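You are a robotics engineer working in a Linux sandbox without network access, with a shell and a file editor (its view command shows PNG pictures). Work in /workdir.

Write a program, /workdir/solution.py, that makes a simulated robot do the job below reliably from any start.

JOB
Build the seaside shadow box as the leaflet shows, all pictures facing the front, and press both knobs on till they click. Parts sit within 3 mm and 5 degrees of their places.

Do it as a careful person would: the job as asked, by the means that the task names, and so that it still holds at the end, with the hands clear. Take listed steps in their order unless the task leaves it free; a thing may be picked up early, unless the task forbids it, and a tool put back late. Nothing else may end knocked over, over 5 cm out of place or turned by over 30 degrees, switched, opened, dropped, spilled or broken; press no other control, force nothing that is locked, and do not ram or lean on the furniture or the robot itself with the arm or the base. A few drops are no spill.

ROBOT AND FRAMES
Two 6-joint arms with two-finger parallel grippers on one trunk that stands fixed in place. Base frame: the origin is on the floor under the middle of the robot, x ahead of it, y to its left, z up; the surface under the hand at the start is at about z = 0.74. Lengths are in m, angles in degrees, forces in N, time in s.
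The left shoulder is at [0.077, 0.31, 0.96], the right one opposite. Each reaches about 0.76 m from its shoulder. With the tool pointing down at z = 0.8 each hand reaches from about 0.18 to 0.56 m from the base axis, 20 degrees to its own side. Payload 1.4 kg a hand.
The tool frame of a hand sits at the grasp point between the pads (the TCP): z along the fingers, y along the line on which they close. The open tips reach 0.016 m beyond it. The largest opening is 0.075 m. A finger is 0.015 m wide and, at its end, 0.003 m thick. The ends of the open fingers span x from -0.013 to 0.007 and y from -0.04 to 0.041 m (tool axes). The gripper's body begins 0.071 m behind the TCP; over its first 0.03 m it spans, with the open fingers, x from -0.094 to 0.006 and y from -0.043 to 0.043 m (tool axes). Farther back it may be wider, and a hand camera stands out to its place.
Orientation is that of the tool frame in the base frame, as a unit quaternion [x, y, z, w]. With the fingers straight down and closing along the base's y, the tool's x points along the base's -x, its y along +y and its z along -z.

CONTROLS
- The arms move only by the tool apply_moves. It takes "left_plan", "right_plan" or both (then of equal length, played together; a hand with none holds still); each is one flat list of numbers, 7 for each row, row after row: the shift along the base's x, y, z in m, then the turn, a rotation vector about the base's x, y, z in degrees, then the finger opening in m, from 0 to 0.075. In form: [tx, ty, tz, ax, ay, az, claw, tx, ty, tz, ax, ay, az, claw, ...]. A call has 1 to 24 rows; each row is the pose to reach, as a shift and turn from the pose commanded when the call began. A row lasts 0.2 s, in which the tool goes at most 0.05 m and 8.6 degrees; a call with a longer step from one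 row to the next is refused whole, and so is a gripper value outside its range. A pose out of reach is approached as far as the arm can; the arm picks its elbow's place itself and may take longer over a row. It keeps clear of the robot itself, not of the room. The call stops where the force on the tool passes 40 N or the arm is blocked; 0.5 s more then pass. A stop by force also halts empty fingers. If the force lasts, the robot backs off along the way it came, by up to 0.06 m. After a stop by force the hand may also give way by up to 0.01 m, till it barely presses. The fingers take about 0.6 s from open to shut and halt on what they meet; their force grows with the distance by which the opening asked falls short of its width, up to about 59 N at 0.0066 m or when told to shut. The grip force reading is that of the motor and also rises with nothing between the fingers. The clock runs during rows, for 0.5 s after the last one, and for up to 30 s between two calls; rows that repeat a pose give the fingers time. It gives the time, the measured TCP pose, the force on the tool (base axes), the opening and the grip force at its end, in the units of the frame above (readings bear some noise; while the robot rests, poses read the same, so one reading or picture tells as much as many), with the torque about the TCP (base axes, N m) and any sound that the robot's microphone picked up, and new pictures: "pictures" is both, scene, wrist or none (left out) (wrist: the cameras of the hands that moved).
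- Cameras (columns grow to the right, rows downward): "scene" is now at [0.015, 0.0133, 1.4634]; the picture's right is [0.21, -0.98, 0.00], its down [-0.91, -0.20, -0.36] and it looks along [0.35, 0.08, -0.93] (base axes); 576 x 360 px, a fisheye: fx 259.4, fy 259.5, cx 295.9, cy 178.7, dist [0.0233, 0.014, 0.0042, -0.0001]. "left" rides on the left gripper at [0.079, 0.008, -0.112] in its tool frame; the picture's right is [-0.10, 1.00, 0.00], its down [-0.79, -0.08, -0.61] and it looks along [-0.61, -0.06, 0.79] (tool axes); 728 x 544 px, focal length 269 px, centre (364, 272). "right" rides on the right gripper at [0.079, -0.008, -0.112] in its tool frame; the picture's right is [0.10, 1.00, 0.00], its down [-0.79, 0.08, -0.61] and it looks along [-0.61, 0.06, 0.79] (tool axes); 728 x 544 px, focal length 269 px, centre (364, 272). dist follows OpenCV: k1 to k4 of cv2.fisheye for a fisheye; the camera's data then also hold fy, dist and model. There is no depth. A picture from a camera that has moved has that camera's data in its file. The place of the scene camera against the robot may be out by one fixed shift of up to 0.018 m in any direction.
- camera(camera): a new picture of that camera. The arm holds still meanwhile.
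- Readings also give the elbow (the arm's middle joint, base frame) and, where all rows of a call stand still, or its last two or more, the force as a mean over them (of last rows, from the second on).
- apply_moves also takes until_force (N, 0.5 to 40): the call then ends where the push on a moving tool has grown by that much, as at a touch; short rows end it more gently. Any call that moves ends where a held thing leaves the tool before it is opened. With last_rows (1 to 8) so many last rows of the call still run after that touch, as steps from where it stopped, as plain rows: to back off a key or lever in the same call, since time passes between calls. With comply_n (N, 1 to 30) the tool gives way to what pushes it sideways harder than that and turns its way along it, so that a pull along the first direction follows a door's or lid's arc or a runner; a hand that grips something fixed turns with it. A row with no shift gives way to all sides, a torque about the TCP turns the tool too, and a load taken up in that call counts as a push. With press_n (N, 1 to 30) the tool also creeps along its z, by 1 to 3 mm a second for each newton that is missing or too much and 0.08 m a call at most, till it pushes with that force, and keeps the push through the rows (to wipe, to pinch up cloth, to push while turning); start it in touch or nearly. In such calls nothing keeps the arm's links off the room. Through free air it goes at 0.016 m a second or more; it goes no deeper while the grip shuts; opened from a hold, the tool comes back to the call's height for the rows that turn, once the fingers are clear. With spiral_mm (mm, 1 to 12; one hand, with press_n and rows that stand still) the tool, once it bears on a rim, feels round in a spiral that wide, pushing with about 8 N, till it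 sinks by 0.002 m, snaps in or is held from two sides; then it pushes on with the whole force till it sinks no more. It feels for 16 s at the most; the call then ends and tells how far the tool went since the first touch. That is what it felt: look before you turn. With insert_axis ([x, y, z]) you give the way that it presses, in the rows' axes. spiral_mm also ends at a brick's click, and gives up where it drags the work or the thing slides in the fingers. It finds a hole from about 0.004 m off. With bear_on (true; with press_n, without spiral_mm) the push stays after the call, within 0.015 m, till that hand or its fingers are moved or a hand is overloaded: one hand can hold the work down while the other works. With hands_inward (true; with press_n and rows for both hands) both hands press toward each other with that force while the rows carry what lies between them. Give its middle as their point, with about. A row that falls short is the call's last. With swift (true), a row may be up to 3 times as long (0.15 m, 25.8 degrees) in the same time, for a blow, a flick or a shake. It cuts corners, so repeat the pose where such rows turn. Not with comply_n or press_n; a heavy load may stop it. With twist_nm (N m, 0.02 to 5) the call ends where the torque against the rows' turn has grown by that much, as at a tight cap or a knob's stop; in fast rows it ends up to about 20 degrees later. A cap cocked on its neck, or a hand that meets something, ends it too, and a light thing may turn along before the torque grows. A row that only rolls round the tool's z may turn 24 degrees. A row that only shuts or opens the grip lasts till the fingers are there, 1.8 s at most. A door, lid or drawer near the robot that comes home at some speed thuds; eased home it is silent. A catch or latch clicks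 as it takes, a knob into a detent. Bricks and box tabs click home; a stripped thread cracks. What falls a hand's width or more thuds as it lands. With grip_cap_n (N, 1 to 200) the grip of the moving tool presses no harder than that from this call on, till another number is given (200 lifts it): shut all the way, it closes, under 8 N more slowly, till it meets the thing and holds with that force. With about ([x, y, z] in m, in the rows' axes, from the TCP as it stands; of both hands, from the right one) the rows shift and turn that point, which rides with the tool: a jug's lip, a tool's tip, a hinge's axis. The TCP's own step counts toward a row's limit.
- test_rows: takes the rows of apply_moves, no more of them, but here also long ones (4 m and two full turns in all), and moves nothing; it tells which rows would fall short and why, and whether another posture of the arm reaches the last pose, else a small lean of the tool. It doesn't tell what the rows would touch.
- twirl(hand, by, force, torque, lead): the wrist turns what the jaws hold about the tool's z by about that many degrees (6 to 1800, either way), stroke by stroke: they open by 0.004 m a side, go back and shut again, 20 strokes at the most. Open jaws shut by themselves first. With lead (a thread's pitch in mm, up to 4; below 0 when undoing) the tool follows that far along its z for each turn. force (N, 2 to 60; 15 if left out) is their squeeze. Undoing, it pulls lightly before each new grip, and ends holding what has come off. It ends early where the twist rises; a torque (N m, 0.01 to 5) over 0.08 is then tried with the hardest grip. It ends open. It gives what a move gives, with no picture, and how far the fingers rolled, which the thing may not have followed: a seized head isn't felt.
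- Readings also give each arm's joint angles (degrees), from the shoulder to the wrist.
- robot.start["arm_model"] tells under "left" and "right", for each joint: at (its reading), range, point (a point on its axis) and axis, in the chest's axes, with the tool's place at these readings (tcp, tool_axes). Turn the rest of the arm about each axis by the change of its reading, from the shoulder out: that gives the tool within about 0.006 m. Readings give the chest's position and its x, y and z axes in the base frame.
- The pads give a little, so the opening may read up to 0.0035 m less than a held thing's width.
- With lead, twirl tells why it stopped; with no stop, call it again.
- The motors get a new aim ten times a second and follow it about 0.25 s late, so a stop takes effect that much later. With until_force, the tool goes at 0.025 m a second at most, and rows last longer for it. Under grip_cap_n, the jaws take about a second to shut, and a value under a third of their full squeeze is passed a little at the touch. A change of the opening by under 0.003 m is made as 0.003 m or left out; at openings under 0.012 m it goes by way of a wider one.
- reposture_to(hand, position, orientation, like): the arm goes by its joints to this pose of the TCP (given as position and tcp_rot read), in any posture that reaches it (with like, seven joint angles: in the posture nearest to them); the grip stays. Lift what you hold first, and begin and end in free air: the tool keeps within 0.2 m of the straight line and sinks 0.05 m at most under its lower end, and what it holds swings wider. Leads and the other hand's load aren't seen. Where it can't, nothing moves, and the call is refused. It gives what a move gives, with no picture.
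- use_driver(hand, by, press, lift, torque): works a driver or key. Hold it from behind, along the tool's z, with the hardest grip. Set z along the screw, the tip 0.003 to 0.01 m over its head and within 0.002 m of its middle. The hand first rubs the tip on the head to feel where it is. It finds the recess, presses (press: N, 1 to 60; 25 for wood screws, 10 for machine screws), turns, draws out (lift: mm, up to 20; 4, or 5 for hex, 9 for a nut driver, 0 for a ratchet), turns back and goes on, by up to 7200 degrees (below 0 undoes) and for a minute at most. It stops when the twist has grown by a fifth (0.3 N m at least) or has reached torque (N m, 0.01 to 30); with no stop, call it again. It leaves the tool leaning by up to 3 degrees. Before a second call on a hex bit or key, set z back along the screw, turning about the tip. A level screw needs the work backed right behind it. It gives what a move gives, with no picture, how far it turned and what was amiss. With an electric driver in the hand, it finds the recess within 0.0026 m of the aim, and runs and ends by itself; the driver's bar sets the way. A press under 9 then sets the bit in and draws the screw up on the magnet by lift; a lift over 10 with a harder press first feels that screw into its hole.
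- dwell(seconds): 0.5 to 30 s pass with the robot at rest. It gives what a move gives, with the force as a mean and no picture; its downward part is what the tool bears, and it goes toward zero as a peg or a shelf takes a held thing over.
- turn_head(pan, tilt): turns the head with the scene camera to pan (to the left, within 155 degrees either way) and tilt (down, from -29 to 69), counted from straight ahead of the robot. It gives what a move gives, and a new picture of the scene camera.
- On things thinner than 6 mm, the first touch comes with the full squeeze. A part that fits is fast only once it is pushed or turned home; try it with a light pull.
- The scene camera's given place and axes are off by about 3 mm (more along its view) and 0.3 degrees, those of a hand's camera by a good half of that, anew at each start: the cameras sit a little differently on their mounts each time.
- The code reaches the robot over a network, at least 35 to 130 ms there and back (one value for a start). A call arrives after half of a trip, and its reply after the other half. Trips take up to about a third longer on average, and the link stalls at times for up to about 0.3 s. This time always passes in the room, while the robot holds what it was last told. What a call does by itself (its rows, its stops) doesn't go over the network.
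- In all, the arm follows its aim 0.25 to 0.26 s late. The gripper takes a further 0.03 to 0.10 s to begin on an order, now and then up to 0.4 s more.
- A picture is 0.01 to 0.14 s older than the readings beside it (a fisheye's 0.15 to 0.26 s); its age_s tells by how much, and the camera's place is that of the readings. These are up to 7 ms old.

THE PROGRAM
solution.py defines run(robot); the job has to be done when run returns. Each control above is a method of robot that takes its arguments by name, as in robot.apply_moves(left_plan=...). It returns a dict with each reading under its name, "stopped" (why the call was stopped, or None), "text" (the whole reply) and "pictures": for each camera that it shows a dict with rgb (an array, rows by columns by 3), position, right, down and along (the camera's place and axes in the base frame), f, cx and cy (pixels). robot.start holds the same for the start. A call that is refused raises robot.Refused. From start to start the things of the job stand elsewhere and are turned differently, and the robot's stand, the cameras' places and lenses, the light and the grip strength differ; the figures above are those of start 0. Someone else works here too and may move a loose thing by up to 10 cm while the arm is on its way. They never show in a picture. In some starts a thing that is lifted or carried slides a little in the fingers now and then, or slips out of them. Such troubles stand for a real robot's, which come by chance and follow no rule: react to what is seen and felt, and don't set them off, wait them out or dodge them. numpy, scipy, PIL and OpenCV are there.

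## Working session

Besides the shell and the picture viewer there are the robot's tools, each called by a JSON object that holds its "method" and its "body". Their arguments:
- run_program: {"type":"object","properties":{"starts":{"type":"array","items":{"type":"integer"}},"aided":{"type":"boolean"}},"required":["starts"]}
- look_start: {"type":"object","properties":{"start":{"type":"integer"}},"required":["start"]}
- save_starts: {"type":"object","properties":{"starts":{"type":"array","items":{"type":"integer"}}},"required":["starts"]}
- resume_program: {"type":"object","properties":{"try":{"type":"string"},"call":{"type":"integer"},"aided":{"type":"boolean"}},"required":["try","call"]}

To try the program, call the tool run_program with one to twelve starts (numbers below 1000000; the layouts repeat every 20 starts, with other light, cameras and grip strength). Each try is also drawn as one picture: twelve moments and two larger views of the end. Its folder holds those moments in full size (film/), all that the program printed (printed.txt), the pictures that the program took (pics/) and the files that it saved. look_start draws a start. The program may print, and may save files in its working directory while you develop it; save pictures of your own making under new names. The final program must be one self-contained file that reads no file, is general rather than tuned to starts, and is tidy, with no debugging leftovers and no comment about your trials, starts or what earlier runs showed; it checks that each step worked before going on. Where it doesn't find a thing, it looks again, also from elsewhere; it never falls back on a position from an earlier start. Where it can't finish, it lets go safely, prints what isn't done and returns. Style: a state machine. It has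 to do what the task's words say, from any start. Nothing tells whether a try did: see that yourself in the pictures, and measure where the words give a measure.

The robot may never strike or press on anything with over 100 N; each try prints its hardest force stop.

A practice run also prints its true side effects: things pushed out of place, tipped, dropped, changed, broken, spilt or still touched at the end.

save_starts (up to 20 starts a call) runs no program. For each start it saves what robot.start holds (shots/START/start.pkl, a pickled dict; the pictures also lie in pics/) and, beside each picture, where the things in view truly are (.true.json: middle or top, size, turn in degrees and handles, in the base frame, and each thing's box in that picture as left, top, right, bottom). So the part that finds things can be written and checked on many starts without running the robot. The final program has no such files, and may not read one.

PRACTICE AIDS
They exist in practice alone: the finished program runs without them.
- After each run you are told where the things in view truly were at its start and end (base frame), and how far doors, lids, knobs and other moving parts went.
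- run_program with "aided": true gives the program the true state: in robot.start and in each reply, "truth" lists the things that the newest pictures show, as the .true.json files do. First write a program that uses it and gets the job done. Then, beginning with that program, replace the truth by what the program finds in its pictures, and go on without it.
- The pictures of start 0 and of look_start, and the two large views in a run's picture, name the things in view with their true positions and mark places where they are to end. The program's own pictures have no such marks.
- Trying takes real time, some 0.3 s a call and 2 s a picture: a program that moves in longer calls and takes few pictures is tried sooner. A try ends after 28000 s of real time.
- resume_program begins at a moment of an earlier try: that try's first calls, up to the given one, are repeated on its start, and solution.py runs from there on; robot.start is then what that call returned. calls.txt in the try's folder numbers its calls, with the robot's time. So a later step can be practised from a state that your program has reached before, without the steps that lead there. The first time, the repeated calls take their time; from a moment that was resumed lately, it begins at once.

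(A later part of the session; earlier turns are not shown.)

```bash
cd /workdir && cat src/40_parts.py
```

```text
# ---------------------------------------------------------------------------
# The kit. Every part has x to the right, y to the back and z up from its foot (mm).
# ---------------------------------------------------------------------------
TABLE_Z = 0.74
BOARD_TOP, FLOOR_TOP, POST_TOP, PIN_TOP, LID_THICKNESS, SOCKET_DEPTH = 7.0, 12.0, 103.0, 118.5, 5.8, 8.6
PINS = (np.array([-80.5, -54.5]), np.array([80.5, 54.5]))

TABLE_COLOUR, SAND, SEA, BEECH = (200, 172, 130), (200, 182, 124), (72, 142, 190), (205, 172, 122)
WALNUT, WALNUT_TOP, PLYWOOD, SLATE = (128, 82, 54), (158, 110, 80), (165, 118, 88), (104, 108, 112)
WHITE, RED, YELLOW, GREEN = (235, 230, 222), (180, 42, 44), (220, 175, 45), (80, 150, 70)
PALE_BLUE, TEAL, NAVY, CHARCOAL = (170, 205, 225), (85, 165, 165), (35, 85, 150), (62, 62, 64)


def rectangle(x0, x1, z0, z1):
    return [(x0, z0), (x1, z0), (x1, z1), (x0, z1)]


def stroke(a, b, width):
    a, b = np.array(a, float), np.array(b, float)
    side = np.array([b[1] - a[1], a[0] - b[0]]) * width / 2 / np.linalg.norm(b - a)
    return [a - side, b - side, b + side, a + side]


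def plate(pieces, paint=(), edge=PLYWOOD, back=BEECH):
    """A 4 mm plate from convex (outline, colour) pieces, with painted shapes on its front."""
    mesh = Mesh()
    for outline, colour in pieces:
        mesh.loft([(x, -2, z) for x, z in outline], [(x, 2, z) for x, z in outline], edge, (colour, back or colour))
    for layer, (outline, colour) in enumerate(paint):
        for side in (-1, 1)[:1 if back else 2]:
            mesh.face([(x, side * (2.02 + 0.002 * layer), z) for x, z in outline], colour, (0, side, 0))
    return mesh


def tab(length, colour=PLYWOOD, height=9.5):
    return rectangle(-length / 2, length / 2, 0, height), colour


def breakers(length, count, top, drop, colour, foam, tab_length):
    width = length / count
    arc = [(width / 2 * s, top - drop * s * s) for s in np.linspace(1, -1, 7)]
    pieces, paint = [tab(tab_length)], []
    for middle in (np.arange(count) - (count - 1) / 2) * width:
        foot = [(middle - width / 2, 9.5), (middle + width / 2, 9.5)]
        pieces.append((foot + [(middle + x, z) for x, z in arc], foam))
        paint.append((foot + [(middle + x, z - 2.6) for x, z in arc], colour))
    return plate(pieces, paint)


def huts_mesh():
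    pieces, paint = [tab(30)], []
    for x, colour in ((-20, RED), (0, YELLOW), (20, GREEN)):
        foot = [(x - 10, 9.5), (x + 10, 9.5)]
        pieces.append((foot + [(x + 10, 35.7), (x, 45), (x - 10, 35.7)], WHITE))
        paint += [(foot + [(x + 10, 33.2), (x, 42.3), (x - 10, 33.2)], colour),
                  (rectangle(x - 4.2, x + 4.2, 13.2, 32), WHITE), (disc(x, 37.8, 2.1, 8), WHITE)]
    return plate(pieces, paint)


def boat_mesh():
    return plate([tab(18, (45, 110, 160), 21.5), ([(-15, 21.5), (15, 21.5), (22, 31.5), (-22, 31.5)], RED),
                  ([(-20.5, 31.5), (21, 31.5), (11, 47), (-10.6, 47)], WHITE),
                  ([(-10.6, 47), (11, 47), (1, 62), (-1, 62)], WHITE)],
                 [([(-17, 33.5), (-2, 33.5), (-2, 58)], YELLOW), (rectangle(-1, 1, 31.5, 62), WALNUT),
                  ([(-18.5, 27.2), (18.5, 27.2), (19.5, 29), (-19.5, 29)], WHITE)])


def pier_mesh():
    return plate([tab(38), (rectangle(-34, 34, 9.5, 44), (105, 165, 195)), (rectangle(-28, -2, 44, 54), WHITE),
                  ([(-30, 54), (0, 54), (-9, 61), (-21, 61)], GREEN)],
                 [(rectangle(-34, 34, 40, 44), WALNUT)]
                 + [(rectangle(x - 1.2, x + 1.2, 9.5, 40), WALNUT) for x in range(-30, 31, 10)]
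                 + [(rectangle(x - 1.5, x + 1.5, 46, 52), (35, 55, 90)) for x in (-24, -18, -12, -6)])


def lighthouse_mesh():
    def band(z0, z1):
        a, b = (10.3 - (z - 25) * 4 / 45 for z in (z0, z1))
        return [(-a, z0), (a, z0), (b, z1), (-b, z1)]

    return plate([tab(22), ([(-18, 9.5), (18, 9.5), (16, 20), (11, 25), (-12, 25), (-17, 21)], (105, 95, 88)),
                  (band(25, 70), RED), (rectangle(-8.3, 8.3, 70, 73), (35, 32, 30)),
                  (rectangle(-5, 5, 73, 79.7), YELLOW), ([(-6.8, 79.7), (6.8, 79.7), (0, 87)], RED)],
                 [(band(z0, z1), WHITE) for z0, z1 in ((25, 31.7), (39.5, 46.7), (54.5, 61.7))])


def wheel_mesh():
    cabins = disc(0, 58, 23.5, 12)
    return plate([tab(26), (disc(0, 58, 29, 24), PALE_BLUE),
                  ([(-19.7, 9.5), (19.7, 9.5), (10.5, 31.5), (-10.5, 31.5)], PALE_BLUE)],
                 [(stroke((0, 58), (x, 9.5), 2.5), (70, 82, 92)) for x in (-16, 16)]
                 + [(disc(x, z, 3.7, 10), (RED, YELLOW, (125, 75, 165))[k % 3]) for k, (x, z) in enumerate(cabins)]
                 + [(disc(0, 58, 3, 10), RED)])


def side_mesh():
    return plate([(rectangle(-50, 50, 0, 90), WHITE)],
                 [(rectangle(x, x + 8, 0, 90), TEAL) for x in range(-44, 44, 16)], WHITE, None)


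def sky_mesh():
    return plate([(rectangle(-76, 76, 0, 90), (125, 180, 230))],
                 [(rectangle(-76, 76, 0, 30.5), (50, 115, 170)), (disc(15, 73, 9), (245, 210, 70))], BEECH, BEECH)


def pane_mesh():
    """Only the border that is printed on both faces is drawn; through the glass it looks dark."""
    border = [rectangle(-76, -66, 0, 90), rectangle(66, 76, 0, 90), rectangle(-66, 66, 83.2, 90),
              rectangle(-66, 66, 0, 4.6)]
    border += [[(66 * s, z), (62.8 * s, z), (66 * s, z + rise)] for s in (-1, 1) for z, rise in ((4.6, 3.2), (83.2, -3.2))]
    mesh = Mesh().fill([(-76, -2, 0), (76, 2, 90)])
    for outline, side in itertools.product(border, (-1, 1)):
        corners = [(x, 2 * side, z) for x, z in outline]
        mesh.face(corners, (215, 210, 208), (0, side, 0)).face(corners, (105, 110, 110), (0, -side, 0))
    return mesh


def add_socket(mesh, x, y, z, length, height, colour, floor, slot=4.7, wall=3.0, lead=1.0):
    def ring(grow, level):
        a, b = (length + slot - 4) / 2 + grow, slot / 2 + grow
        return np.array([(u, v, level) for u, v in rectangle(x - a, x + a, y - b, y + b)])

    rings = [ring(wall, z), ring(wall, z + height), ring(lead, z + height), ring(0, z + height - 1.5 * lead),
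             ring(0, z + 0.05)]
    up = np.array([0, 0, 1])
    for k, outward in enumerate(np.array([(-1, 0, 0), (0, -1, 0), (1, 0, 0), (0, 1, 0)])):
        for a, b, facing, shade in zip(rings, rings[1:], (outward, up, up, -outward), (0.6, 1, 0.92, 0.42)):
            mesh.face([a[k - 1], a[k], b[k], b[k - 1]], colour, facing, shade)
    mesh.face(rings[-1], floor, up, 0.7).fill(np.vstack(rings))


def post_mesh():
    """A corner post with its two grooves; its outer corner is at the origin."""
    mesh, neck = Mesh(), POST_TOP - 1.5
    pillars = ((-11.6, 0, -11.6, 0, (1, 0, 1, 0)), (-16, -7.9, -16, -7.9, (0, 1, 0, 1)),
               (-16, -11.6, -3.3, 0, (0, 0, 1, 0)), (-3.3, 0, -16, -11.6, (1, 0, 0, 0)))
    for x0, x1, y0, y1, grooved in pillars:
        low = rectangle(x0, x1, y0, y1)
        high = rectangle(*(np.array([x0, x1, y0, y1]) + 1.2 * np.array(grooved) * (1, -1, 1, -1)))
        for k, (outward, side) in enumerate((((-1, 0, 0), 0), ((0, -1, 0), 2), ((1, 0, 0), 1), ((0, 1, 0), 3))):
            a, b = low[k - 1], low[k]
            mesh.face([(*a, FLOOR_TOP), (*b, FLOOR_TOP), (*b, neck), (*a, neck)], WALNUT, outward,
                      0.25 if grooved[side] else None)
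            mesh.face([(*a, neck), (*b, neck), (*high[k], POST_TOP), (*high[k - 1], POST_TOP)], WALNUT, outward)
        mesh.face([(*corner, POST_TOP) for corner in high], WALNUT_TOP, (0, 0, 1))
    return mesh.fill([(-16, -16, FLOOR_TOP), (0, 0, POST_TOP)])


# For each cutout: its mesh, the length of its tab, its holder on the board, its socket in the box,
# the height to which the fingertips reach down, and where along it they may pinch.
CUTOUTS = {
    "surf": (breakers(128, 7, 25, 4.5, (165, 205, 200), WHITE, 60), 60, (-62, -105), (0, -36), 12.5, (-18, 0, 18)),
    "beach huts": (huts_mesh(), 30, (85, -105), (-36, -17), 27, (0,)),
    "boat": (boat_mesh(), 18, (85, -50), (38, -17), 32, (0,)),
    "wave": (breakers(132, 6, 36, 4.5, NAVY, (130, 170, 215), 76), 76, (-62, -50), (0, 1), 19, (-11, 0, 5, 11)),
    "pier": (pier_mesh(), 38, (-75, 10), (-32, 19), 37, (-12,)),
    "lighthouse": (lighthouse_mesh(), 22, (95, 10), (48, 21), 54, (0,)),
    "big wheel": (wheel_mesh(), 26, (15, 10), (4, 37), 60, (0,)),
}
SIDE_HOLDERS, SKY_HOLDER, PANE_HOLDER, RAILS = ((66, 85), (-66, 85)), (-30, 115), (-30, 60), (-108, 48)
HOLDER_DEPTH = 12.0


def box_mesh():
    mesh, post = Mesh().block((-88, 88), (-62, 62), (0, FLOOR_TOP), WALNUT, SAND), post_mesh()
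    mesh.face([(x, -62.1, z) for x, z in rectangle(-28, 28, 1, 11)], (190, 145, 50), (0, -1, 0))
    for x, y in rectangle(-1, 1, -1, 1):
        mesh.add(post, pose((88 * x * MM, 62 * y * MM, 0), np.diag([x, y, 1.0])))
    for x, y in PINS:
        mesh.drum(x, y, (POST_TOP, PIN_TOP - 2), (3, 3), BEECH, False).drum(x, y, (PIN_TOP - 2, PIN_TOP), (3, 1.8), BEECH)
    for name, (_, length, _, (x, y), _, _) in CUTOUTS.items():
        add_socket(mesh, x, y, FLOOR_TOP, length, SOCKET_DEPTH,
                   (205, 185, 130) if name in ("surf", "beach huts") else SEA, (120, 105, 80))
    return mesh


def board_mesh(holders, rails=()):
    mesh = Mesh().block((-140, 140), (-140, 140), (0, BOARD_TOP), CHARCOAL, SLATE)
    for (x, y), length, depth in holders:
        add_socket(mesh, x, y, BOARD_TOP, length, depth, BEECH, CHARCOAL)
    for x in rails:
        mesh.block((x - 4, x + 4), (-100, -20), (BOARD_TOP, 15.5), BEECH)
    return mesh


def lid_mesh():
    mesh, top = Mesh(), LID_THICKNESS
    for s in (-1, 1):
        mesh.block((-88, 88), (44 * s, 62 * s), (0, top), WALNUT, WALNUT_TOP)
        mesh.block((68 * s, 88 * s), (-44, 44), (0, top), WALNUT, WALNUT_TOP)
        mesh.block((70 * s, 83.3 * s), (-7, 7), (top, 17), WALNUT)
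    for x, y in PINS:
        mesh.face([(*corner, top + 0.05) for corner in disc(x, y, 3.5)], (50, 34, 24), (0, 0, 1))
    return mesh.block((-83, 83), (-7, 7), (17, 27.3), WALNUT, WALNUT_TOP)


def knob_mesh():
    return Mesh().drum(0, 0, (0, 14.3), (9, 9), RED, False).drum(0, 0, (14.3, 17), (9, 6.6), (195, 52, 54))


def leaflet_mesh():
    """The leaflet on its easel, with its title and pictures as plain patches."""
    patches = [(rectangle(-182, -20, 272, 284), (130, 128, 126)), (rectangle(-143, -58, 18, 80), (140, 112, 95)),
               (rectangle(52, 148, 14, 80), (155, 118, 70))]
    patches += [(rectangle(x - 29, x + 29, z, z + 46), (178, 170, 160)) for x in (-150, -50, 50, 150) for z in (102, 186)]
    sheet = plate([(rectangle(-210, 210, 0, 297), WHITE)], patches, WHITE, WHITE)
    return Mesh().add(sheet, turn("x", -30) @ shift(y=2 * MM)).block((-210, 210), (6, 185), (0, 4), WHITE)


# ---------------------------------------------------------------------------
# The hand, in the tool frame (mm)
# ---------------------------------------------------------------------------
FINGER_TIP = 16 * MM
# Up the finger: height, far edge, thickness.
FINGER_PROFILE = np.array([(15.7, -3.8, 2.8), (9.2, -12, 3.9), (-0.8, -21.6, 5.5), (-12.8, -31.5, 7.9),
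                           (-25.8, -44.5, 13.3), (-34, -55, 16.6), (-41, -67, 19.5), (-46.5, -80, 21.7),
                           (-50.5, -94, 23.4), (-61, -94, 26)])
MIRROR = pose(matrix=np.diag([1.0, -1.0, 1.0]))
DOWN = pose(matrix=np.diag([-1.0, 1.0, -1.0]))


def finger_rings(heights):
    rings = []
    for z in heights:
        far, thick = (np.interp(-z, -FINGER_PROFILE[:, 0], FINGER_PROFILE[:, k]) for k in (1, 2))
        inner = (15.7 - z) * 0.038
        rings.append([(far, inner, z), (6.6, inner, z), (6.6, thick, z), (far, 0.2 * inner + 0.8 * thick, z)])
    return np.array(rings)


def finger_mesh():
    mesh, rings = Mesh(), finger_rings(FINGER_PROFILE[:, 0])
    for lower, upper in zip(rings, rings[1:]):
        mesh.loft(lower, upper, (50, 50, 52))
    mesh.shades = [1.0] * len(mesh.shades)
    return mesh


FINGER = finger_mesh()
CARRIAGE = Mesh().block((-94, 8), (-28, 29), (-72, -53), CHARCOAL)
PALM = (Mesh().block((-94, 7), (-50, 50), (-100, -62), CHARCOAL).drum(-44, 0, (-200, -100), (34, 34), CHARCOAL)
        .block((69, 89), (-16, 16), (-140, -124), CHARCOAL))


def hand_items(T, width):
    jaws = T @ shift(y=width / 2), T @ MIRROR @ shift(y=width / 2)
    return [(mesh, jaw) for mesh in (FINGER, CARRIAGE) for jaw in jaws] + [(PALM, T)]


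def finger_probes():
    """Points on a finger's outer face, and closely along its far edge, which overhangs what is pinched."""
    rings = finger_rings(np.arange(15.7, -62, -7.0))
    edge = finger_rings(np.interp(np.linspace(0, 8, 21), range(10), FINGER_PROFILE[:, 0]))
    return np.vstack([rings[:, 2] + share * (rings[:, 3] - rings[:, 2]) for share in (0, 0.33, 0.67)]
                     + [edge[:, 0], edge[:, 3], (edge[:, 0] + edge[:, 3])[10:] / 2])


FINGER_PROBES = finger_probes()


def hand_probes(width):
    """Balls (x, y, z, radius in m) that outline the hand with its camera."""
    outer = FINGER_PROBES + (0, width / 2 / MM, 0)
    fingers = np.c_[np.vstack([outer, outer * (1, -1, 1)]), np.zeros(2 * len(outer))]
    body = [(x, y, -74, 12) for x in np.linspace(-82, -5, 6) for y in np.linspace(-36, 36, 5)]
    wrist = [(-44, 0, -115, 40), (-44, 0, -165, 45), (20, 0, -122, 8), (45, 0, -120, 8), (82, 0, -117, 22)]
    return np.vstack([fingers, body, wrist]) * MM
```

```bash
cd /workdir && cat src/10_geometry.py src/15_chain.py src/50_belief.py && cat dev/ed.py build.sh dev/sm.sh
```

```text
# ---------------------------------------------------------------------------
# Poses (4 x 4 matrices; lengths in m, angles in degrees unless said otherwise)
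# ---------------------------------------------------------------------------
MM = 0.001
by_first = operator.itemgetter(0)


def rotation(vector):
    """Rotation matrix of a rotation vector in radians."""
    return cv2.Rodrigues(np.asarray(vector, float))[0]


def rotation_vector(matrix):
    """Rotation vector, in radians, of a rotation matrix."""
    return Rotation.from_matrix(matrix[:3, :3]).as_rotvec()


def pose(position=(0, 0, 0), matrix=None):
    result = np.eye(4)
    result[:3, 3] = position
    if matrix is not None:
        result[:3, :3] = matrix
    return result


def shift(x=0.0, y=0.0, z=0.0):
    return pose((x, y, z))


def turn(axis, degrees):
    return pose(matrix=rotation(np.radians(degrees) * np.eye(3)["xyz".index(axis)]))


def inverse(T):
    return pose(-T[:3, :3].T @ T[:3, 3], T[:3, :3].T)


def apply(T, points):
    return np.asarray(points, float) @ T[:3, :3].T + T[:3, 3]


def nudge(step):
    """The pose of a small step: three shifts, then a rotation vector in radians."""
    return pose(step[:3], rotation(step[3:]))


def step_of(T):
    return np.r_[T[:3, 3], rotation_vector(T)]


def cross_matrix(v):
    return np.array([[0, -v[2], v[1]], [v[2], 0, -v[0]], [-v[1], v[0], 0.0]])


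def adjoint(T):
    """Carries a small step from the frame T into the frame that T is given in."""
    result = np.zeros((6, 6))
    result[:3, :3] = result[3:, 3:] = T[:3, :3]
    result[:3, 3:] = cross_matrix(T[:3, 3]) @ T[:3, :3]
    return result


def heading(T):
    return np.degrees(np.arctan2(T[1, 0], T[0, 0]))


def tilt(T):
    return np.degrees(np.arccos(np.clip(T[2, 2], -1, 1)))


def wrap(degrees, period=360):
    return (degrees + period / 2) % period - period / 2


def blend(A, B, share):
    """The pose that share of the way from A to B."""
    arc = rotation_vector(B[:3, :3] @ A[:3, :3].T)
    return pose(A[:3, 3] + share * (B[:3, 3] - A[:3, 3]), rotation(share * arc) @ A[:3, :3])


def gap(A, B):
    """Distance (m) and angle (degrees) between two poses."""
    return (np.linalg.norm(A[:3, 3] - B[:3, 3]),
            np.degrees(np.linalg.norm(rotation_vector(A[:3, :3].T @ B[:3, :3]))))


def within(A, B, distance, degrees):
    return np.less(gap(A, B), (distance, degrees)).all()


# ---------------------------------------------------------------------------
# Arm kinematics
# ---------------------------------------------------------------------------
JOINTS = [0, 1, 3, 4, 5, 6]


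def spins(axis, radians):
    """Rotation matrices about one axis, one for each angle."""
    K = cross_matrix(axis)
    radians = np.asarray(radians)[..., None, None]
    return np.eye(3) + np.sin(radians) * K + (1 - np.cos(radians)) * (K @ K)


def swing(axis, a, b):
    """The angle about the axis, in radians, that takes direction a toward direction b."""
    return np.arctan2(np.cross(a, b) @ axis, (a * b).sum(-1) - (a @ axis) * (b @ axis))


class Chain:
    """One arm: a swivel, three parallel hinges, and a wrist whose two axes meet."""

    def __init__(self, start, side):
        model, chest = start["arm_model"][side], pose(start["chest position"], np.array(start["chest axes"]).T)
        self.rest, self.limits = np.array(model["at"])[JOINTS], np.array(model["range"])[JOINTS]
        self.points = apply(chest, model["point"])[JOINTS]
        self.axes = np.array(model["axis"])[JOINTS] @ chest[:3, :3].T
        self.axes /= np.linalg.norm(self.axes, axis=1)[:, None]
        self.tool = chest @ pose(model["tcp"], Rotation.from_matrix(np.array(model["tool_axes"]).T).as_matrix())
        self.wrist = self.points[5] + self.axes[5] * ((self.points[4] - self.points[5]) @ self.axes[5])

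    def forward(self, angles):
        """The tool's pose, each joint's place, and the tool's step (own frame) for a radian of each joint."""
        T, places, axes = np.eye(4), [], []
        for point, axis, angle in zip(self.points, self.axes, np.radians(angles - self.rest)):
            places.append(apply(T, point))
            axes.append(T[:3, :3] @ axis)
            R = rotation(axis * angle)
            T = T @ pose(point - R @ point, R)
        T, places, axes = T @ self.tool, np.array(places), np.array(axes)
        return T, places, np.vstack([(np.cross(axes, T[:3, 3] - places) @ T[:3, :3]).T, (axes @ T[:3, :3]).T])

    def solve(self, poses, offsets=0.0):
        """Joint angles (less offsets) for tool poses, and the degrees to spare (below 0: out of reach)."""
        poses = np.asarray(poses)
        swivel, hinge, _, _, bend, roll = self.axes
        base, shoulder, elbow, knuckle = self.points[:4]
        wrist = poses[..., :3, :3] @ apply(inverse(self.tool), self.wrist) + poses[..., :3, 3] - base
        first = swing(swivel, self.wrist - base, wrist)
        back = spins(swivel, -first)
        rest = back @ poses[..., :3, :3] @ self.tool[:3, :3].T
        pointing = rest @ roll
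        a, b = hinge @ roll, hinge @ np.cross(bend, roll)
        fifth = np.sign(b) * (np.arcsin(np.clip(pointing @ hinge, -1, 1)) - np.arcsin(a))
        pitch = swing(hinge, spins(bend, fifth) @ roll, pointing)
        sixth = swing(roll, bend, spins(bend, -fifth) @ spins(hinge, -pitch) @ rest @ bend)
        span = (back @ wrist[..., None])[..., 0] + base - spins(hinge, pitch) @ (self.wrist - knuckle) - shoulder
        upper, fore = elbow - shoulder, knuckle - elbow
        sizes = np.linalg.norm(upper), np.linalg.norm(fore)
        cosine = ((span ** 2).sum(-1) - sizes[0] ** 2 - sizes[1] ** 2) / (2 * sizes[0] * sizes[1])
        third = np.arccos(np.clip(cosine, -1, 1)) - swing(hinge, upper, fore)
        second = swing(hinge, upper + spins(hinge, third) @ fore, span)
        angles = np.stack([first, second, third, pitch - second - third, fifth, sixth], -1)
        middle = self.limits.mean(1)
        angles = middle + wrap(self.rest + np.degrees(angles) - offsets - middle)
        spare = np.minimum(angles - self.limits[:, 0], self.limits[:, 1] - angles).min(-1)
        return angles, np.minimum(spare, (0.97 - cosine) * 100)


# ---------------------------------------------------------------------------
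# The belief: where everything is, and how surely (one Kalman filter)
# ---------------------------------------------------------------------------
def sigmas(mm, degrees):
    """Standard deviations of a step, from shifts in mm and turns in degrees (one for all, or one per axis)."""
    return np.r_[np.broadcast_to(mm, 3) * MM, np.radians(np.broadcast_to(degrees, 3))]


def flat(mm, degrees):
    """Standard deviations for a thing that stands on a level surface."""
    return sigmas((mm, mm, 0.1), (0.03, 0.03, degrees))


class Thing:
    """Anything with a pose against a parent (None for the base frame)."""

    def __init__(self, name, mesh, parent, local):
        self.name, self.mesh, self.parent, self.local = name, mesh, parent, local
        self.slopes, self.span = np.eye(6), None

    def pose(self):
        return self.local if self.parent is None else self.parent.pose() @ self.local

    def item(self):
        return self.mesh, self.pose()

    def advance(self, step):
        self.local = self.local @ nudge(step)

    def rides_on(self, other):
        return self is other or (self.parent is not None and self.parent.rides_on(other))


class Joints(Thing):
    """The tool's pose as the motors read it, corrected by an offset for each joint."""

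    def __init__(self, chain, shoulder):
        super().__init__("joints", None, shoulder, np.eye(4))
        self.chain, self.offsets = chain, np.zeros(6)
        self.reading, self.angles, self.places = chain.tool, chain.rest, None

    def advance(self, step):
        self.offsets = self.offsets + np.degrees(step)
        self.local, self.places, self.slopes = self.chain.forward(self.angles + self.offsets)

    def read(self, reading):
        self.reading, self.angles = reading, self.chain.solve(reading)[0]
        self.advance(np.zeros(6))


class Belief:
    """The things, and the joint covariance of a small step of each against its parent."""

    def __init__(self):
        self.things, self.spread = [], np.zeros((0, 0))

    def add(self, thing, sigma):
        size = len(self.spread)
        thing.span, self.spread = slice(size, size + 6), np.pad(self.spread, (0, 6))
        self.things.append(thing)
        self.loosen(thing, sigma)
        return thing

    def loosen(self, thing, sigma, about=np.eye(4)):
        """The thing may have moved by so much, about a frame given in its own."""
        root = adjoint(about) * sigma
        self.spread[thing.span, thing.span] += root @ root.T

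    def fade(self, thing, share, sigma):
        """Keeps only a share of what is known of the thing's step."""
        self.spread[thing.span] *= share
        self.spread[:, thing.span] *= share
        self.loosen(thing, sigma * np.sqrt(1 - share ** 2))

    def put(self, thing, parent, local, sigma):
        thing.parent, thing.local = parent, local
        self.fade(thing, 0, sigma)

    def slopes(self, thing):
        """The thing's step, in its own frame, for a unit of each unknown."""
        result, back, link = np.zeros((6, len(self.spread))), inverse(thing.pose()), thing
        while link is not None:
            result[:, link.span] = adjoint(back @ link.pose()) @ link.slopes
            link = link.parent
        return result

    def slopes_from(self, viewer, thing):
        """The thing's step against a viewer, in the viewer's frame."""
        return adjoint(inverse(viewer.pose()) @ thing.pose()) @ self.slopes(thing) - self.slopes(viewer)

    def attach(self, thing, parent):
        """From now on the thing rides on another parent."""
        before, place = self.slopes(thing), thing.pose()
        thing.parent, thing.local = parent, place if parent is None else inverse(parent.pose()) @ place
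        change = np.eye(len(self.spread))
        change[thing.span] += before - self.slopes(thing)
        self.spread = change @ self.spread @ change.T

    @contextlib.contextmanager
    def riding(self, things, carrier):
        """For a while, some loose things ride on a carrier."""
        for thing in things:
            self.attach(thing, carrier)
        try:
            yield
        finally:
            for thing in things:
                self.attach(thing, None)

    def gain(self, rows, noise):
        return self.spread @ rows.T @ np.linalg.inv(rows @ self.spread @ rows.T + np.diag(np.square(noise)))

    def tell(self, rows, surprise, noise):
        """Takes in a measurement: rows times the unknowns are surprise, give or take noise."""
        gain = self.gain(rows, noise)
        self.advance(gain @ surprise)
        self.spread = self.spread - gain @ rows @ self.spread

    def steer(self, thing, local, about, axes, sigma):
        """The thing is now at a new pose against its parent, as far as some axes of a frame in it go."""
        rows = np.zeros((6, len(self.spread)))
        rows[:, thing.span] = adjoint(inverse(about))
        self.tell(rows[axes], step_of(inverse(thing.local @ about) @ local @ about)[axes], sigma[axes])

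    def advance(self, step):
        for thing in self.things:
            thing.advance(step[thing.span])

    def state(self):
        return self.spread.copy(), [dict(vars(thing)) for thing in self.things]

    def restore(self, state):
        self.spread = state[0].copy()
        for thing, values in zip(self.things, state[1]):
            vars(thing).update(values)


def sub(path, old, new, count=1):
    path='/workdir/src/'+path if '/' not in path else path
    s=open(path).read()
    assert s.count(old)>=1,(path,old)
    assert count!=1 or s.count(old)==1,(path,old,s.count(old))
    open(path,'w').write(s.replace(old,new))
def between(path, a, b, new):
    path='/workdir/src/'+path if '/' not in path else path
    s=open(path).read();assert s.count(a)==1,(a,s.count(a));i=s.index(a);j=s.index(b,i) if b else len(s)
    open(path,'w').write(s[:i]+new+s[j:])
#!/bin/bash
# usage: build.sh [extra dev files]
cd /workdir; cat src/*.py "$@" > solution.py; python3 -m py_compile solution.py && wc -l solution.py
#!/bin/bash
# summary of runs: sm.sh 018
for d in runs/$1_start*; do echo "== $d"; grep -E "STATE insert|STATE drag|lowered|TROUBLE|TEXT|Traceback" $d/log.txt | awk '{ if ($3=="STATE" && $4=="insert") printf "; %s%s:", $5, ($6=="in"?"":substr($6,1,1)); else if ($3=="STATE") printf " [drag]"; else if ($3=="lowered") printf " %s", substr($NF,2); else if ($3=="TROUBLE") printf " !T@%s", $1; else if ($3=="TEXT") printf " %s", (index($0,"snap")?"snap":"txt@" $1); else printf " CRASH"}'; echo; tail -1 $d/log.txt; done
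```

```bash
cd /workdir && cat src/55_view.py && cat dev/dbg.py
```

```text
# ---------------------------------------------------------------------------
# Seeing: fitting the belief to one picture, and searching it for a thing
# ---------------------------------------------------------------------------
class Match:
    """How well a thing's edges lay on a picture: the number of points, and the share that agreed."""

    def __init__(self, agreement=()):
        self.count = len(agreement)
        self.share = float(np.mean(agreement)) if self.count else 0.0
        self.seen = self.count >= 10 and self.share >= 0.4
        self.clear = self.seen and self.share >= 0.55
        self.missing = self.count >= 20 and not self.seen


def overall(matches):
    """The share of all the matched things' points that agreed."""
    return np.average([match.share for match in matches.values()], weights=[match.count + 1e-9 for match in matches.values()])


class View:
    """One picture, the camera that took it, and a function that lists the items that may hide parts of it."""

    def __init__(self, belief, picture, camera, screens=list):
        self.belief, self.picture, self.camera, self.screens, self.fields = belief, picture, camera, screens, {}

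    def corners(self, thing):
        """Some of the thing's corners that lie in the picture, in the camera's frame."""
        lens, corners = self.picture.lens, thing.mesh.packed().corners
        points = apply(inverse(self.camera.pose()) @ thing.pose(), corners[::1 + len(corners) // 60])
        pixels = lens.project(points)
        return points[(points[:, 2] > 0.03) & (pixels >= 0).all(1) & (pixels < (lens.width, lens.height)).all(1)]

    def doubt(self, thing):
        """How many pixels the thing may be off in the picture (one standard deviation)."""
        points, moves = self.corners(thing), self.belief.slopes_from(self.camera, thing)
        if not len(points):
            return 0.0
        spread = moves @ self.belief.spread @ moves.T
        rows = [pixel_slopes(points, axis, self.picture.lens.f) for axis in np.eye(2)]
        return np.sqrt(max(((slopes @ spread) * slopes).sum(1).mean() for slopes in rows))

    def field(self, shrink):
        """The directions of the picture's edges, save where something screens it."""
        if shrink not in self.fields:
            lens, real = self.picture.level(shrink)
            hidden = (render(self.screens(), self.camera.pose(), lens, 1)[1] >= 0).astype(np.uint8)
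            self.fields[shrink] = direction_field(real) * (cv2.dilate(hidden, disc_kernel(2)) == 0)[..., None]
        return self.fields[shrink]

    def slide(self, things, move, reach, shrink):
        """Draws the things, after a move, and slides the drawing over the picture by up to reach pixels.

        Gives the best score, the shift in pixels, and the middle of the things' edges in the
        camera's frame; or None if they are not in view.
        """
        lens, camera = self.picture.level(shrink)[0], self.camera.pose()
        items = [(thing.mesh, move @ thing.pose()) for thing in things]
        window = window_round(items, camera, lens, 3)
        if window is None:
            return None
        crop = lens.cropped(*window)
        colour, owner, nearness = render(items, camera, crop)
        own = (owner >= 0).astype(np.uint8)
        template = direction_field(features(colour)) * cv2.dilate(own, disc_kernel(1))[..., None]
        weight = (template ** 2).sum(2)
        v, u = np.nonzero((weight > 0.3) & (own > 0))
        if len(u) < 8:
            return None
        r, (x0, y0, x1, y1) = int(np.ceil(reach / shrink)), window
        area = np.pad(self.field(shrink), ((r, r), (r, r), (0, 0)))[y0:y1 + 2 * r, x0:x1 + 2 * r]
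        scores = sum(cv2.matchTemplate(area[..., k:k + 3].copy(), template[..., k:k + 3].copy(), cv2.TM_CCORR)
                     for k in (0, 3))
        _, best, _, place = cv2.minMaxLoc(scores / weight.sum())
        middle = crop.rays([[u.mean(), v.mean()]])[0] / nearness[v, u].mean()
        return best, (np.array(place) - r) * float(shrink), middle

    def span(self, thing, place):
        """The thing's size in the picture, in pixels, if it were at a pose."""
        size = np.ptp(thing.mesh.packed().corners, axis=0).max()
        return size * self.picture.lens.f / gap(place, self.camera.pose())[0]

    def rough_step(self, things, axis):
        """A first step that lays the things roughly on the picture, by a turn about an axis and a shift."""
        lens, camera, place = self.picture.lens, self.camera.pose(), things[0].pose()
        moves = self.belief.slopes_from(self.camera, things[0])
        turning = axis @ camera[:3, :3] @ moves[3:]
        count = int(np.degrees(np.sqrt(turning @ self.belief.spread @ turning)))
        reach, shrink = min(3 * self.doubt(things[0]), 90), 2 if self.span(things[0], place) > 180 else 1
        best, step = -np.inf, np.zeros(len(turning))
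        for angle in np.radians(2.5) * np.arange(-count, count + 1):
            spin = pose(place[:3, 3], rotation(axis * angle)) @ shift(*-place[:3, 3])
            found = self.slide(things, spin, reach, shrink)
            if found and found[0] > best:
                best, pixels, middle = found
                before = apply(inverse(spin @ camera) @ camera, middle)
                rows = np.vstack([pixel_slopes(before, np.eye(2), lens.f) @ moves, turning])
                surprise = np.r_[(lens.project(middle) - lens.project(before))[0] + pixels, angle]
                step = self.belief.gain(rows, (0.7, 0.7, np.radians(0.7))) @ surprise
        return step

    def study(self, things, others=(), doubt=None, axis=None):
        """Fits the belief to the things' edges, the first thing being the main one. Gives each thing's Match.

        doubt is how many pixels that thing may be off, and axis the one about which it may be turned the most.
        """
        belief, matches = self.belief, {thing: Match() for thing in things}
        things = [thing for thing in things if len(self.corners(thing))]
        if not things:
            return matches
        before, prior = belief.state(), np.linalg.inv(belief.spread)
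        step, information = np.zeros(len(prior)), 0
        if doubt is None:
            doubt = self.doubt(things[0])
            if doubt > 3.5:
                step = self.rough_step(things, self.camera.pose()[:3, 2] if axis is None else axis)
        levels = [(2, 4), (1, 3), (1, 2)]
        if self.span(things[0], things[0].pose()) < 120:
            levels = [(1, 4), (1, 3), (1, 2)]
        elif doubt > 2.5:
            levels = [(4, 4), (2, 4), (2, 3), (1, 3), (1, 2)]
        for shrink, reach in levels:
            belief.restore(before)
            belief.advance(step)
            camera = self.camera.pose()
            edges = Edges(self.picture, camera, [thing.item() for thing in things],
                          [thing.item() for thing in others], self.screens(), shrink, reach)
            if not edges.count:
                continue
            maps = np.array([belief.slopes_from(self.camera, thing) for thing in things])
            blurs = [self.blur(inverse(camera) @ thing.pose()) for thing in things]
            result = edges.solve(maps, blurs, prior, step, [True] * len(things))
            if (shrink, reach) == levels[-1]:
                matches.update({thing: Match(result[2][edges.item == k]) for k, thing in enumerate(things)})
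                result = edges.solve(maps, blurs, prior, step, [matches[thing].seen for thing in things])
                information = result[1]
            step = result[0]
        belief.restore(before)
        if any(match.seen for match in matches.values()):
            belief.advance(step)
            belief.spread = np.linalg.inv(prior + information)
        return matches

    def blur(self, place):
        """The spread of a thing's pose that one picture leaves, for faults of the lens and of the model."""
        root = adjoint(place) * sigmas(0.1 + 0.25 * np.linalg.norm(place[:3, 3]) / self.picture.lens.f / MM, 0.08)
        return root @ root.T

    def on_level(self, pixels, z):
        """Where the rays through the pixels meet a height."""
        camera = self.camera.pose()
        rays = self.picture.lens.rays(pixels) @ camera[:3, :3].T
        return camera[:3, 3] + rays * ((z - camera[2, 3]) / np.minimum(rays[:, 2], -0.05))[:, None]

    def slid(self, things, guess, distance, shrink):
        """The best match of the things when the first is slid over its level from a guess: score and pose."""
        camera, lens = self.camera.pose(), self.picture.lens
        reach = min(distance * lens.f / gap(guess, camera)[0], 120)
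        found = self.slide(things, guess @ inverse(things[0].pose()), reach, shrink)
        if not found:
            return -1.0, guess
        middle = apply(camera, found[2])
        return found[0], shift(*self.on_level(lens.project(found[2]) + found[1], middle[2])[0] - middle) @ guess

    def search(self, things, guesses, distance, sigma, others=(), keep=4):
        """Seeks the first thing, with those riding on it, within a distance of the guessed poses.

        If it is found the belief takes it in. Gives its Match.
        """
        belief, thing = self.belief, things[0]
        span = self.span(thing, guesses[0]) if guesses else 0
        shrink = 4 if span > 200 else 2 if span > 50 else 1
        ranked = sorted((self.slid(things, guess, distance, shrink) for guess in guesses), key=lambda pair: -pair[0])
        ranked = sorted((self.slid(things, guess, 0.02, max(shrink // 2, 1)) for _, guess in ranked[:3 * keep]),
                        key=lambda pair: -pair[0])
        before, tried = belief.state(), []
        best = 0, Match(), before
        for _, guess in ranked:
            if len(tried) < keep and not any(within(guess, other, 0.01, 8) for other in tried):
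                tried.append(guess)
                belief.restore(before)
                belief.put(thing, None, guess, sigma)
                matches = self.study(things, others, doubt=3 if shrink > 2 else 0)
                if matches[thing].seen and overall(matches) > best[0]:
                    best = overall(matches), matches[thing], belief.state()
        belief.restore(best[2])
        return best[1]

    def red_spots(self, z, diameter):
        """The places, on a level, of red patches of about that size."""
        rgb = cv2.GaussianBlur(self.picture.rgb, (0, 0), 0.7).astype(np.float32)
        red = (rgb[..., 0] > 1.75 * rgb[..., 1] + 8) & (rgb[..., 0] > 1.6 * rgb[..., 2] + 8)
        count, _, stats, middles = cv2.connectedComponentsWithStats(red.astype(np.uint8))
        if count < 2:
            return []
        places, camera = self.on_level(middles[1:], z), self.camera.pose()
        across = diameter * self.picture.lens.f / ((places - camera[:3, 3]) @ camera[:3, 2])
        fill = stats[1:, cv2.CC_STAT_AREA] / across ** 2
        return list(places[(fill > 0.2) & (fill < 2.6)])




# ---- development logging (not part of the final program) ----
import pickle, time, traceback
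np.set_printoptions(precision=1, suppress=True, linewidth=200)
LOG = open("log.txt", "w"); SNAPS = []; CALLS = [0]; TRUTH = {}; T0 = time.time(); STATES = []
def log(*a):
    LOG.write("%4d %4.0f " % (CALLS[0], time.time() - T0) + " ".join(str(x) for x in a) + "\n"); LOG.flush()
def f3(v, k=1000, n=1): return "(" + " ".join("%.*f" % (n, x * k) for x in v) + ")"
def f6(s): return f3(s[:3]) + f3(np.degrees(s[3:]), 1)
TNAME = {"box": "shadow box frame", "surf": "surf cutout", "beach huts": "beach hut cutout", "boat": "boat cutout", "wave": "wave cutout", "pier": "pier cutout", "lighthouse": "lighthouse cutout", "big wheel": "big wheel cutout", "left side panel": "striped side panel", "right side panel": "striped side panel", "sky": "sky panel", "pane": "clear pane", "front knob": "corner knob", "back knob": "corner knob"}
def vs_truth(thing):
    c = [t for t in TRUTH.get("now", []) if t["name"] == TNAME.get(thing.name, thing.name)]
    if not c: return ""
    k = thing.mesh.packed().corners; p = apply(thing.pose(), (k.min(0) + k.max(0)) / 2)
    t = min(c, key=lambda t: np.linalg.norm(p - t["centre"]))
    return "err" + f3(p - t["centre"], 1000, 0) + " y%.1f t%.0f/%d" % (wrap(heading(thing.pose()) - t["yaw"], 180), tilt(thing.pose()), t["tilt"])
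class Spy:
    def __init__(s, robot): s.r = robot; s.start = robot.start; s.Refused = robot.Refused
    def __getattr__(s, name):
        f = getattr(s.r, name)
        def call(**k):
            rep = f(**k); CALLS[0] += 1
            if "left_contact_force" in rep: TRUTH["reply"] = {k: v for k, v in rep.items() if k != "pictures"}
            if rep.get("pictures") and "truth" in rep: TRUTH["now"] = rep["truth"]
            extra = [l for l in rep.get("text", "").split("\n") if not l.startswith(("left_", "right_", "time", "chest", "head", "left joints", "right joints", "stops so", "taken"))]
            if any(extra): log("   TEXT", extra)
            if rep.get("pictures"): TRUTH["shot"] = {c: {k: v for k, v in p.items() if k != "rgb"} for c, p in rep["pictures"].items()}
            return rep
        return call
def snapshot(job):
    b = job.belief; idx = {id(t): i for i, t in enumerate(b.things)}
    return dict(spread=b.spread.copy(), things=[{k: (idx.get(id(v)) if k == "parent" else v) for k, v in vars(t).items() if k in ("parent", "local", "offsets", "reading", "angles", "places", "slopes")} for t in b.things],
                unknown=[idx[id(t)] for t in job.kit.unknown], eyes=[a.side for a in job.eyes], borrowed={idx[id(t)]: v for t, v in job.borrowed.items()}, holders={idx[id(p)]: p.holder for p in job.kit.parts}, fitting=job.fitting and (job.fitting.arm.side, idx[id(job.fitting.part)], idx[id(job.fitting.base)], job.fitting.seat, job.fitting.entry, job.fitting.hover), todo=[idx[id(t)] for t in job.todo], homes={idx[id(t)]: v for t, v in job.plan.homes.items()},
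                arms={s: {k: v for k, v in vars(a).items() if k in ("mount", "command", "opening", "width", "sag", "friction", "clicks")} for s, a in job.arms.items()},
                job={k: v for k, v in vars(job).items() if isinstance(v, (int, float, tuple, np.ndarray, str)) or v is None}, mover=idx.get(id(job.mover)), part=idx.get(id(job.part)), pinched=[idx[id(t)] for t in job.pinched], call=CALLS[0])
def unsnap(job, s):
    b = job.belief; b.spread = s["spread"].copy()
    for t, v in zip(b.things, s["things"]):
        vars(t).update(v); t.parent = None if v["parent"] is None else b.things[v["parent"]]
    job.eyes = [job.arms[k] for k in s["eyes"]]; job.borrowed = {b.things[i]: v for i, v in s["borrowed"].items()}
    for i, v in s["holders"].items(): b.things[i].holder = v
    f = s["fitting"]
    job.kit.unknown[:] = [b.things[i] for i in s["unknown"]]; job.todo = [b.things[i] for i in s["todo"]]
    job.plan.homes = {b.things[i]: v for i, v in s["homes"].items()}
    for k, a in job.arms.items(): vars(a).update(s["arms"][k])
    vars(job).update(s["job"]); job.mover = None if s["mover"] is None else b.things[s["mover"]]
    job.part = None if s.get("part") is None else b.things[s["part"]]; job.pinched = [b.things[i] for i in s.get("pinched", [])]
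    job.fitting = f and Fitting(job.arms[f[0]], b.things[f[1]], b.things[f[2]], *f[3:])
def wrap_method(cls, name, after=None, before=None):
    f = getattr(cls, name)
    def g(self, *a, **k):
        c = before(self, *a, **k) if before else None
        r = f(self, *a, **k)
        if after: after(self, r, c, *a, **k)
        return r
    g.__name__ = name; setattr(cls, name, g)
JOB = []
def post_snap(job, view, c, *a):
    s = snapshot(job); s.update(shot=TRUTH.get("shot"), steps=[], truth=TRUTH.get("now")); SNAPS.append(s)
wrap_method(Crew, "snap", post_snap); wrap_method(Crew, "overview", post_snap)
def relative(view, t): return inverse(view.camera.parent.pose()) @ t.pose() if view.camera.parent else t.pose()
def who(view): return "look#%d%s" % (len(SNAPS) - 1, list(SNAPS[-1]["shot"])[0][0].upper())
STUDIES = []
wrap_method(Crew, "study", lambda j, m, c, *a, **k: STUDIES.append(m))
def pre_locate(job, view, anchor, without=None):
    STUDIES.clear(); SNAPS[-1]["steps"].append(("locate", anchor.name, without and without.name)); return relative(view, anchor), view.doubt(anchor)
def post_locate(job, r, c, view, t, without=None):
    m = STUDIES[-1]
    log("  " + who(view), t.name, "" if r else "LOST", "/".join("%d:%.2f:%.2f" % (x[t].count, x[t].share, overall(x)) for x in STUDIES), "d%.1f" % c[1], f6(step_of(inverse(c[0]) @ relative(view, t))), vs_truth(t),
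        "BAD:" + ",".join("%s %d:%.2f" % (o.name, x.count, x.share) for o, x in m.items() if x.missing) if any(x.missing for x in m.values()) else "")
wrap_method(Crew, "locate", post_locate, pre_locate)
def pre_spot(job, view, t):
    SNAPS[-1]["steps"].append(("spot", t.name)); return relative(view, t), view.doubt(t)
def state_of(j):
    f = j.fitting
    return f6(step_of(inverse(f.base.pose() @ f.seat) @ f.part.pose())) if f and j.todo and f.part is j.todo[0] else ""
def post_spot(job, m, c, view, t):
    log("    spot", t.name, "%d:%.2f d%.1f" % (m.count, m.share, c[1]), f6(step_of(inverse(c[0]) @ relative(view, t))), vs_truth(t), "=>", state_of(job))
wrap_method(Crew, "spot", post_spot, pre_spot)
wrap_method(Kit, "seek", lambda s, r, c, view, thing, *a: log("  seek", thing.name, r, f3(thing.pose()[:3, 3], 1, 3), "%.0f" % heading(thing.pose()), vs_truth(thing)))
def post_settle(a, r, c, goal, point, *x, **k): log("  settle", CALLS[0] - c[0], c[1], "->", f6(a.error(goal, point)[0]))
wrap_method(Arm, "settle", post_settle, lambda a, goal, point, *x, **k: (CALLS[0], f6(a.error(goal, point)[0])))
def forces(a):
    r = TRUTH["reply"]; return "F" + f3(r.get(a.side + "_mean force", r[a.side + "_contact_force"]), 1) + " T" + f3(r[a.side + "_wrist_torque"], 1, 2)
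wrap_method(Arm, "jaws", lambda a, r, c, *x, **k: log("  jaws %.1f" % (a.width * 1000), f6(step_of(inverse(c) @ a.pose())), forces(a)), lambda a, *x, **k: a.pose())
wrap_method(Arm, "push", lambda a, r, c, g, p, *x: log("   push", x, state_of(JOB[0]), forces(a)))
wrap_method(Arm, "relax", lambda a, r, c: log("   relax", state_of(JOB[0]), forces(a)))
wrap_method(Arm, "glide", lambda a, r, c, poses, **k: log("  glide", f6(a.error(poses[-1], (0, 0, 0))[0]), "w%.1f" % (a.width * 1000), forces(a)))
wrap_method(Arm, "step_to", lambda a, r, c, *x, **k: k.get("free") is False and log("   down", state_of(JOB[0]), forces(a)))
DRIVES = []
wrap_method(Arm, "drive", lambda a, r, c, path, **k: DRIVES.append(dict(side=a.side, start=c[0], goal=path[-1], n=len(path), end=a.joints.angles, cmd=a.chain.solve(a.command)[0], sag=c[1], friction=c[2], free=k.get("free", True))), lambda a, *x, **k: (a.joints.angles, a.sag, a.friction))
wrap_method(Crew, "find_fingers", lambda j, r, c, a, v: log("  fingers", r, f6(step_of(inverse(a.mount) @ a.camera.local))))
wrap_method(Crew, "reach", lambda j, r, c, a, goal, *x: log("  reach", a.side, f3(goal[:3, 3], 1, 3), *([f6(a.error(goal, (0, 0, 0))[0]), "q", f3(a.joints.angles, 1, 0), "off", f3(a.joints.offsets, 1), "w%.1f" % (a.width * 1000)] if r else ["NO WAY"])))
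wrap_method(Fitting, "lower", lambda f, r, c, o: log("  lowered", o, "h%.1f" % (f.height() * 1000)))
def pre_lean(job, view, t):
    SNAPS[-1]["steps"].append(("fit_lean", t.name))
wrap_method(Crew, "fit_lean", lambda j, r, c, v, t: log("    lean", t.name, f6(step_of(inverse(t.seat) @ t.local)), vs_truth(t)), pre_lean)
wrap_method(Arm, "wait", lambda a, r, c: log("  wait"))
wrap_method(Arm, "tow", lambda a, r, c, track, held, sole: log("  towed", f6(step_of(inverse(track[-1]) @ a.pose() @ inverse(held)))))
def pre_state(name):
    def f(j):
        s = snapshot(j); s["state"] = name; STATES.append(s); p = j.todo[0] if j.todo else None; x = ""
        if name == "pick": x = "x%.0f lean%.0f yaw%.0f" % (apply(j.grip, PINCH)[0] * 1000, np.degrees(np.arcsin(j.grip[2, 0])), heading(j.grip))
        if name == "drag": x = "%s %s %.0f -> %s %.0f" % (j.mover.name, f3(j.mover.pose()[:2, 3], 1, 3), heading(j.mover.pose()), f3(j.goal[:2, 3], 1, 3), heading(j.goal))
        if name == "insert": x = "in hand " + f6(step_of(shift(*-PINCH) @ p.local @ j.grip @ shift(*PINCH))) + " eyes %d" % len(j.eyes)
        if name == "pick": p = j.part
        if name not in ("choose", "prepare"): log("STATE", name, p.name if p else "", x)
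        if STOP_AT and (name, p.name if p else "") == STOP_AT: raise KeyboardInterrupt
    return f
STOP_AT = None; RESUME = None
for n in [n for n in "survey calibrate choose arrange prepare make_way drag pick carry put_back insert press poke release inspect review straighten tidy give_up recover".split() if hasattr(Job, n)]:
    wrap_method(Job, n, None, pre_state(n))
_init = Trouble.__init__
def _t(self, *a): _init(self, *a); log("TROUBLE", *a)
Trouble.__init__ = _t
def run(robot):
    spy = Spy(robot)
    if RESUME:
        spy.start = pickle.loads(__import__("base64").b64decode(RESUME))["start"]
        for p in spy.start["pictures"].values(): p["rgb"] = np.zeros((544, 728, 3), np.uint8)
    job = Job(spy); JOB.append(job)
    try:
        if RESUME:
            s = pickle.loads(__import__("base64").b64decode(RESUME)); unsnap(job, s); CALLS[0] = s["call"]
            job.survey = lambda: getattr(job, s["state"])
        job.run()
    except KeyboardInterrupt: pass
    except Exception: log(traceback.format_exc()); print(traceback.format_exc()[-600:])
    finally:
        log("END todo", [p.name for p in job.todo]); print("left:", len(job.todo), "real %.0f s" % (time.time() - T0))
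        pickle.dump(dict(drives=DRIVES, looks=SNAPS, states=STATES, start={k: v for k, v in spy.start.items() if k != "pictures"}), open("snaps.pkl", "wb"))
```

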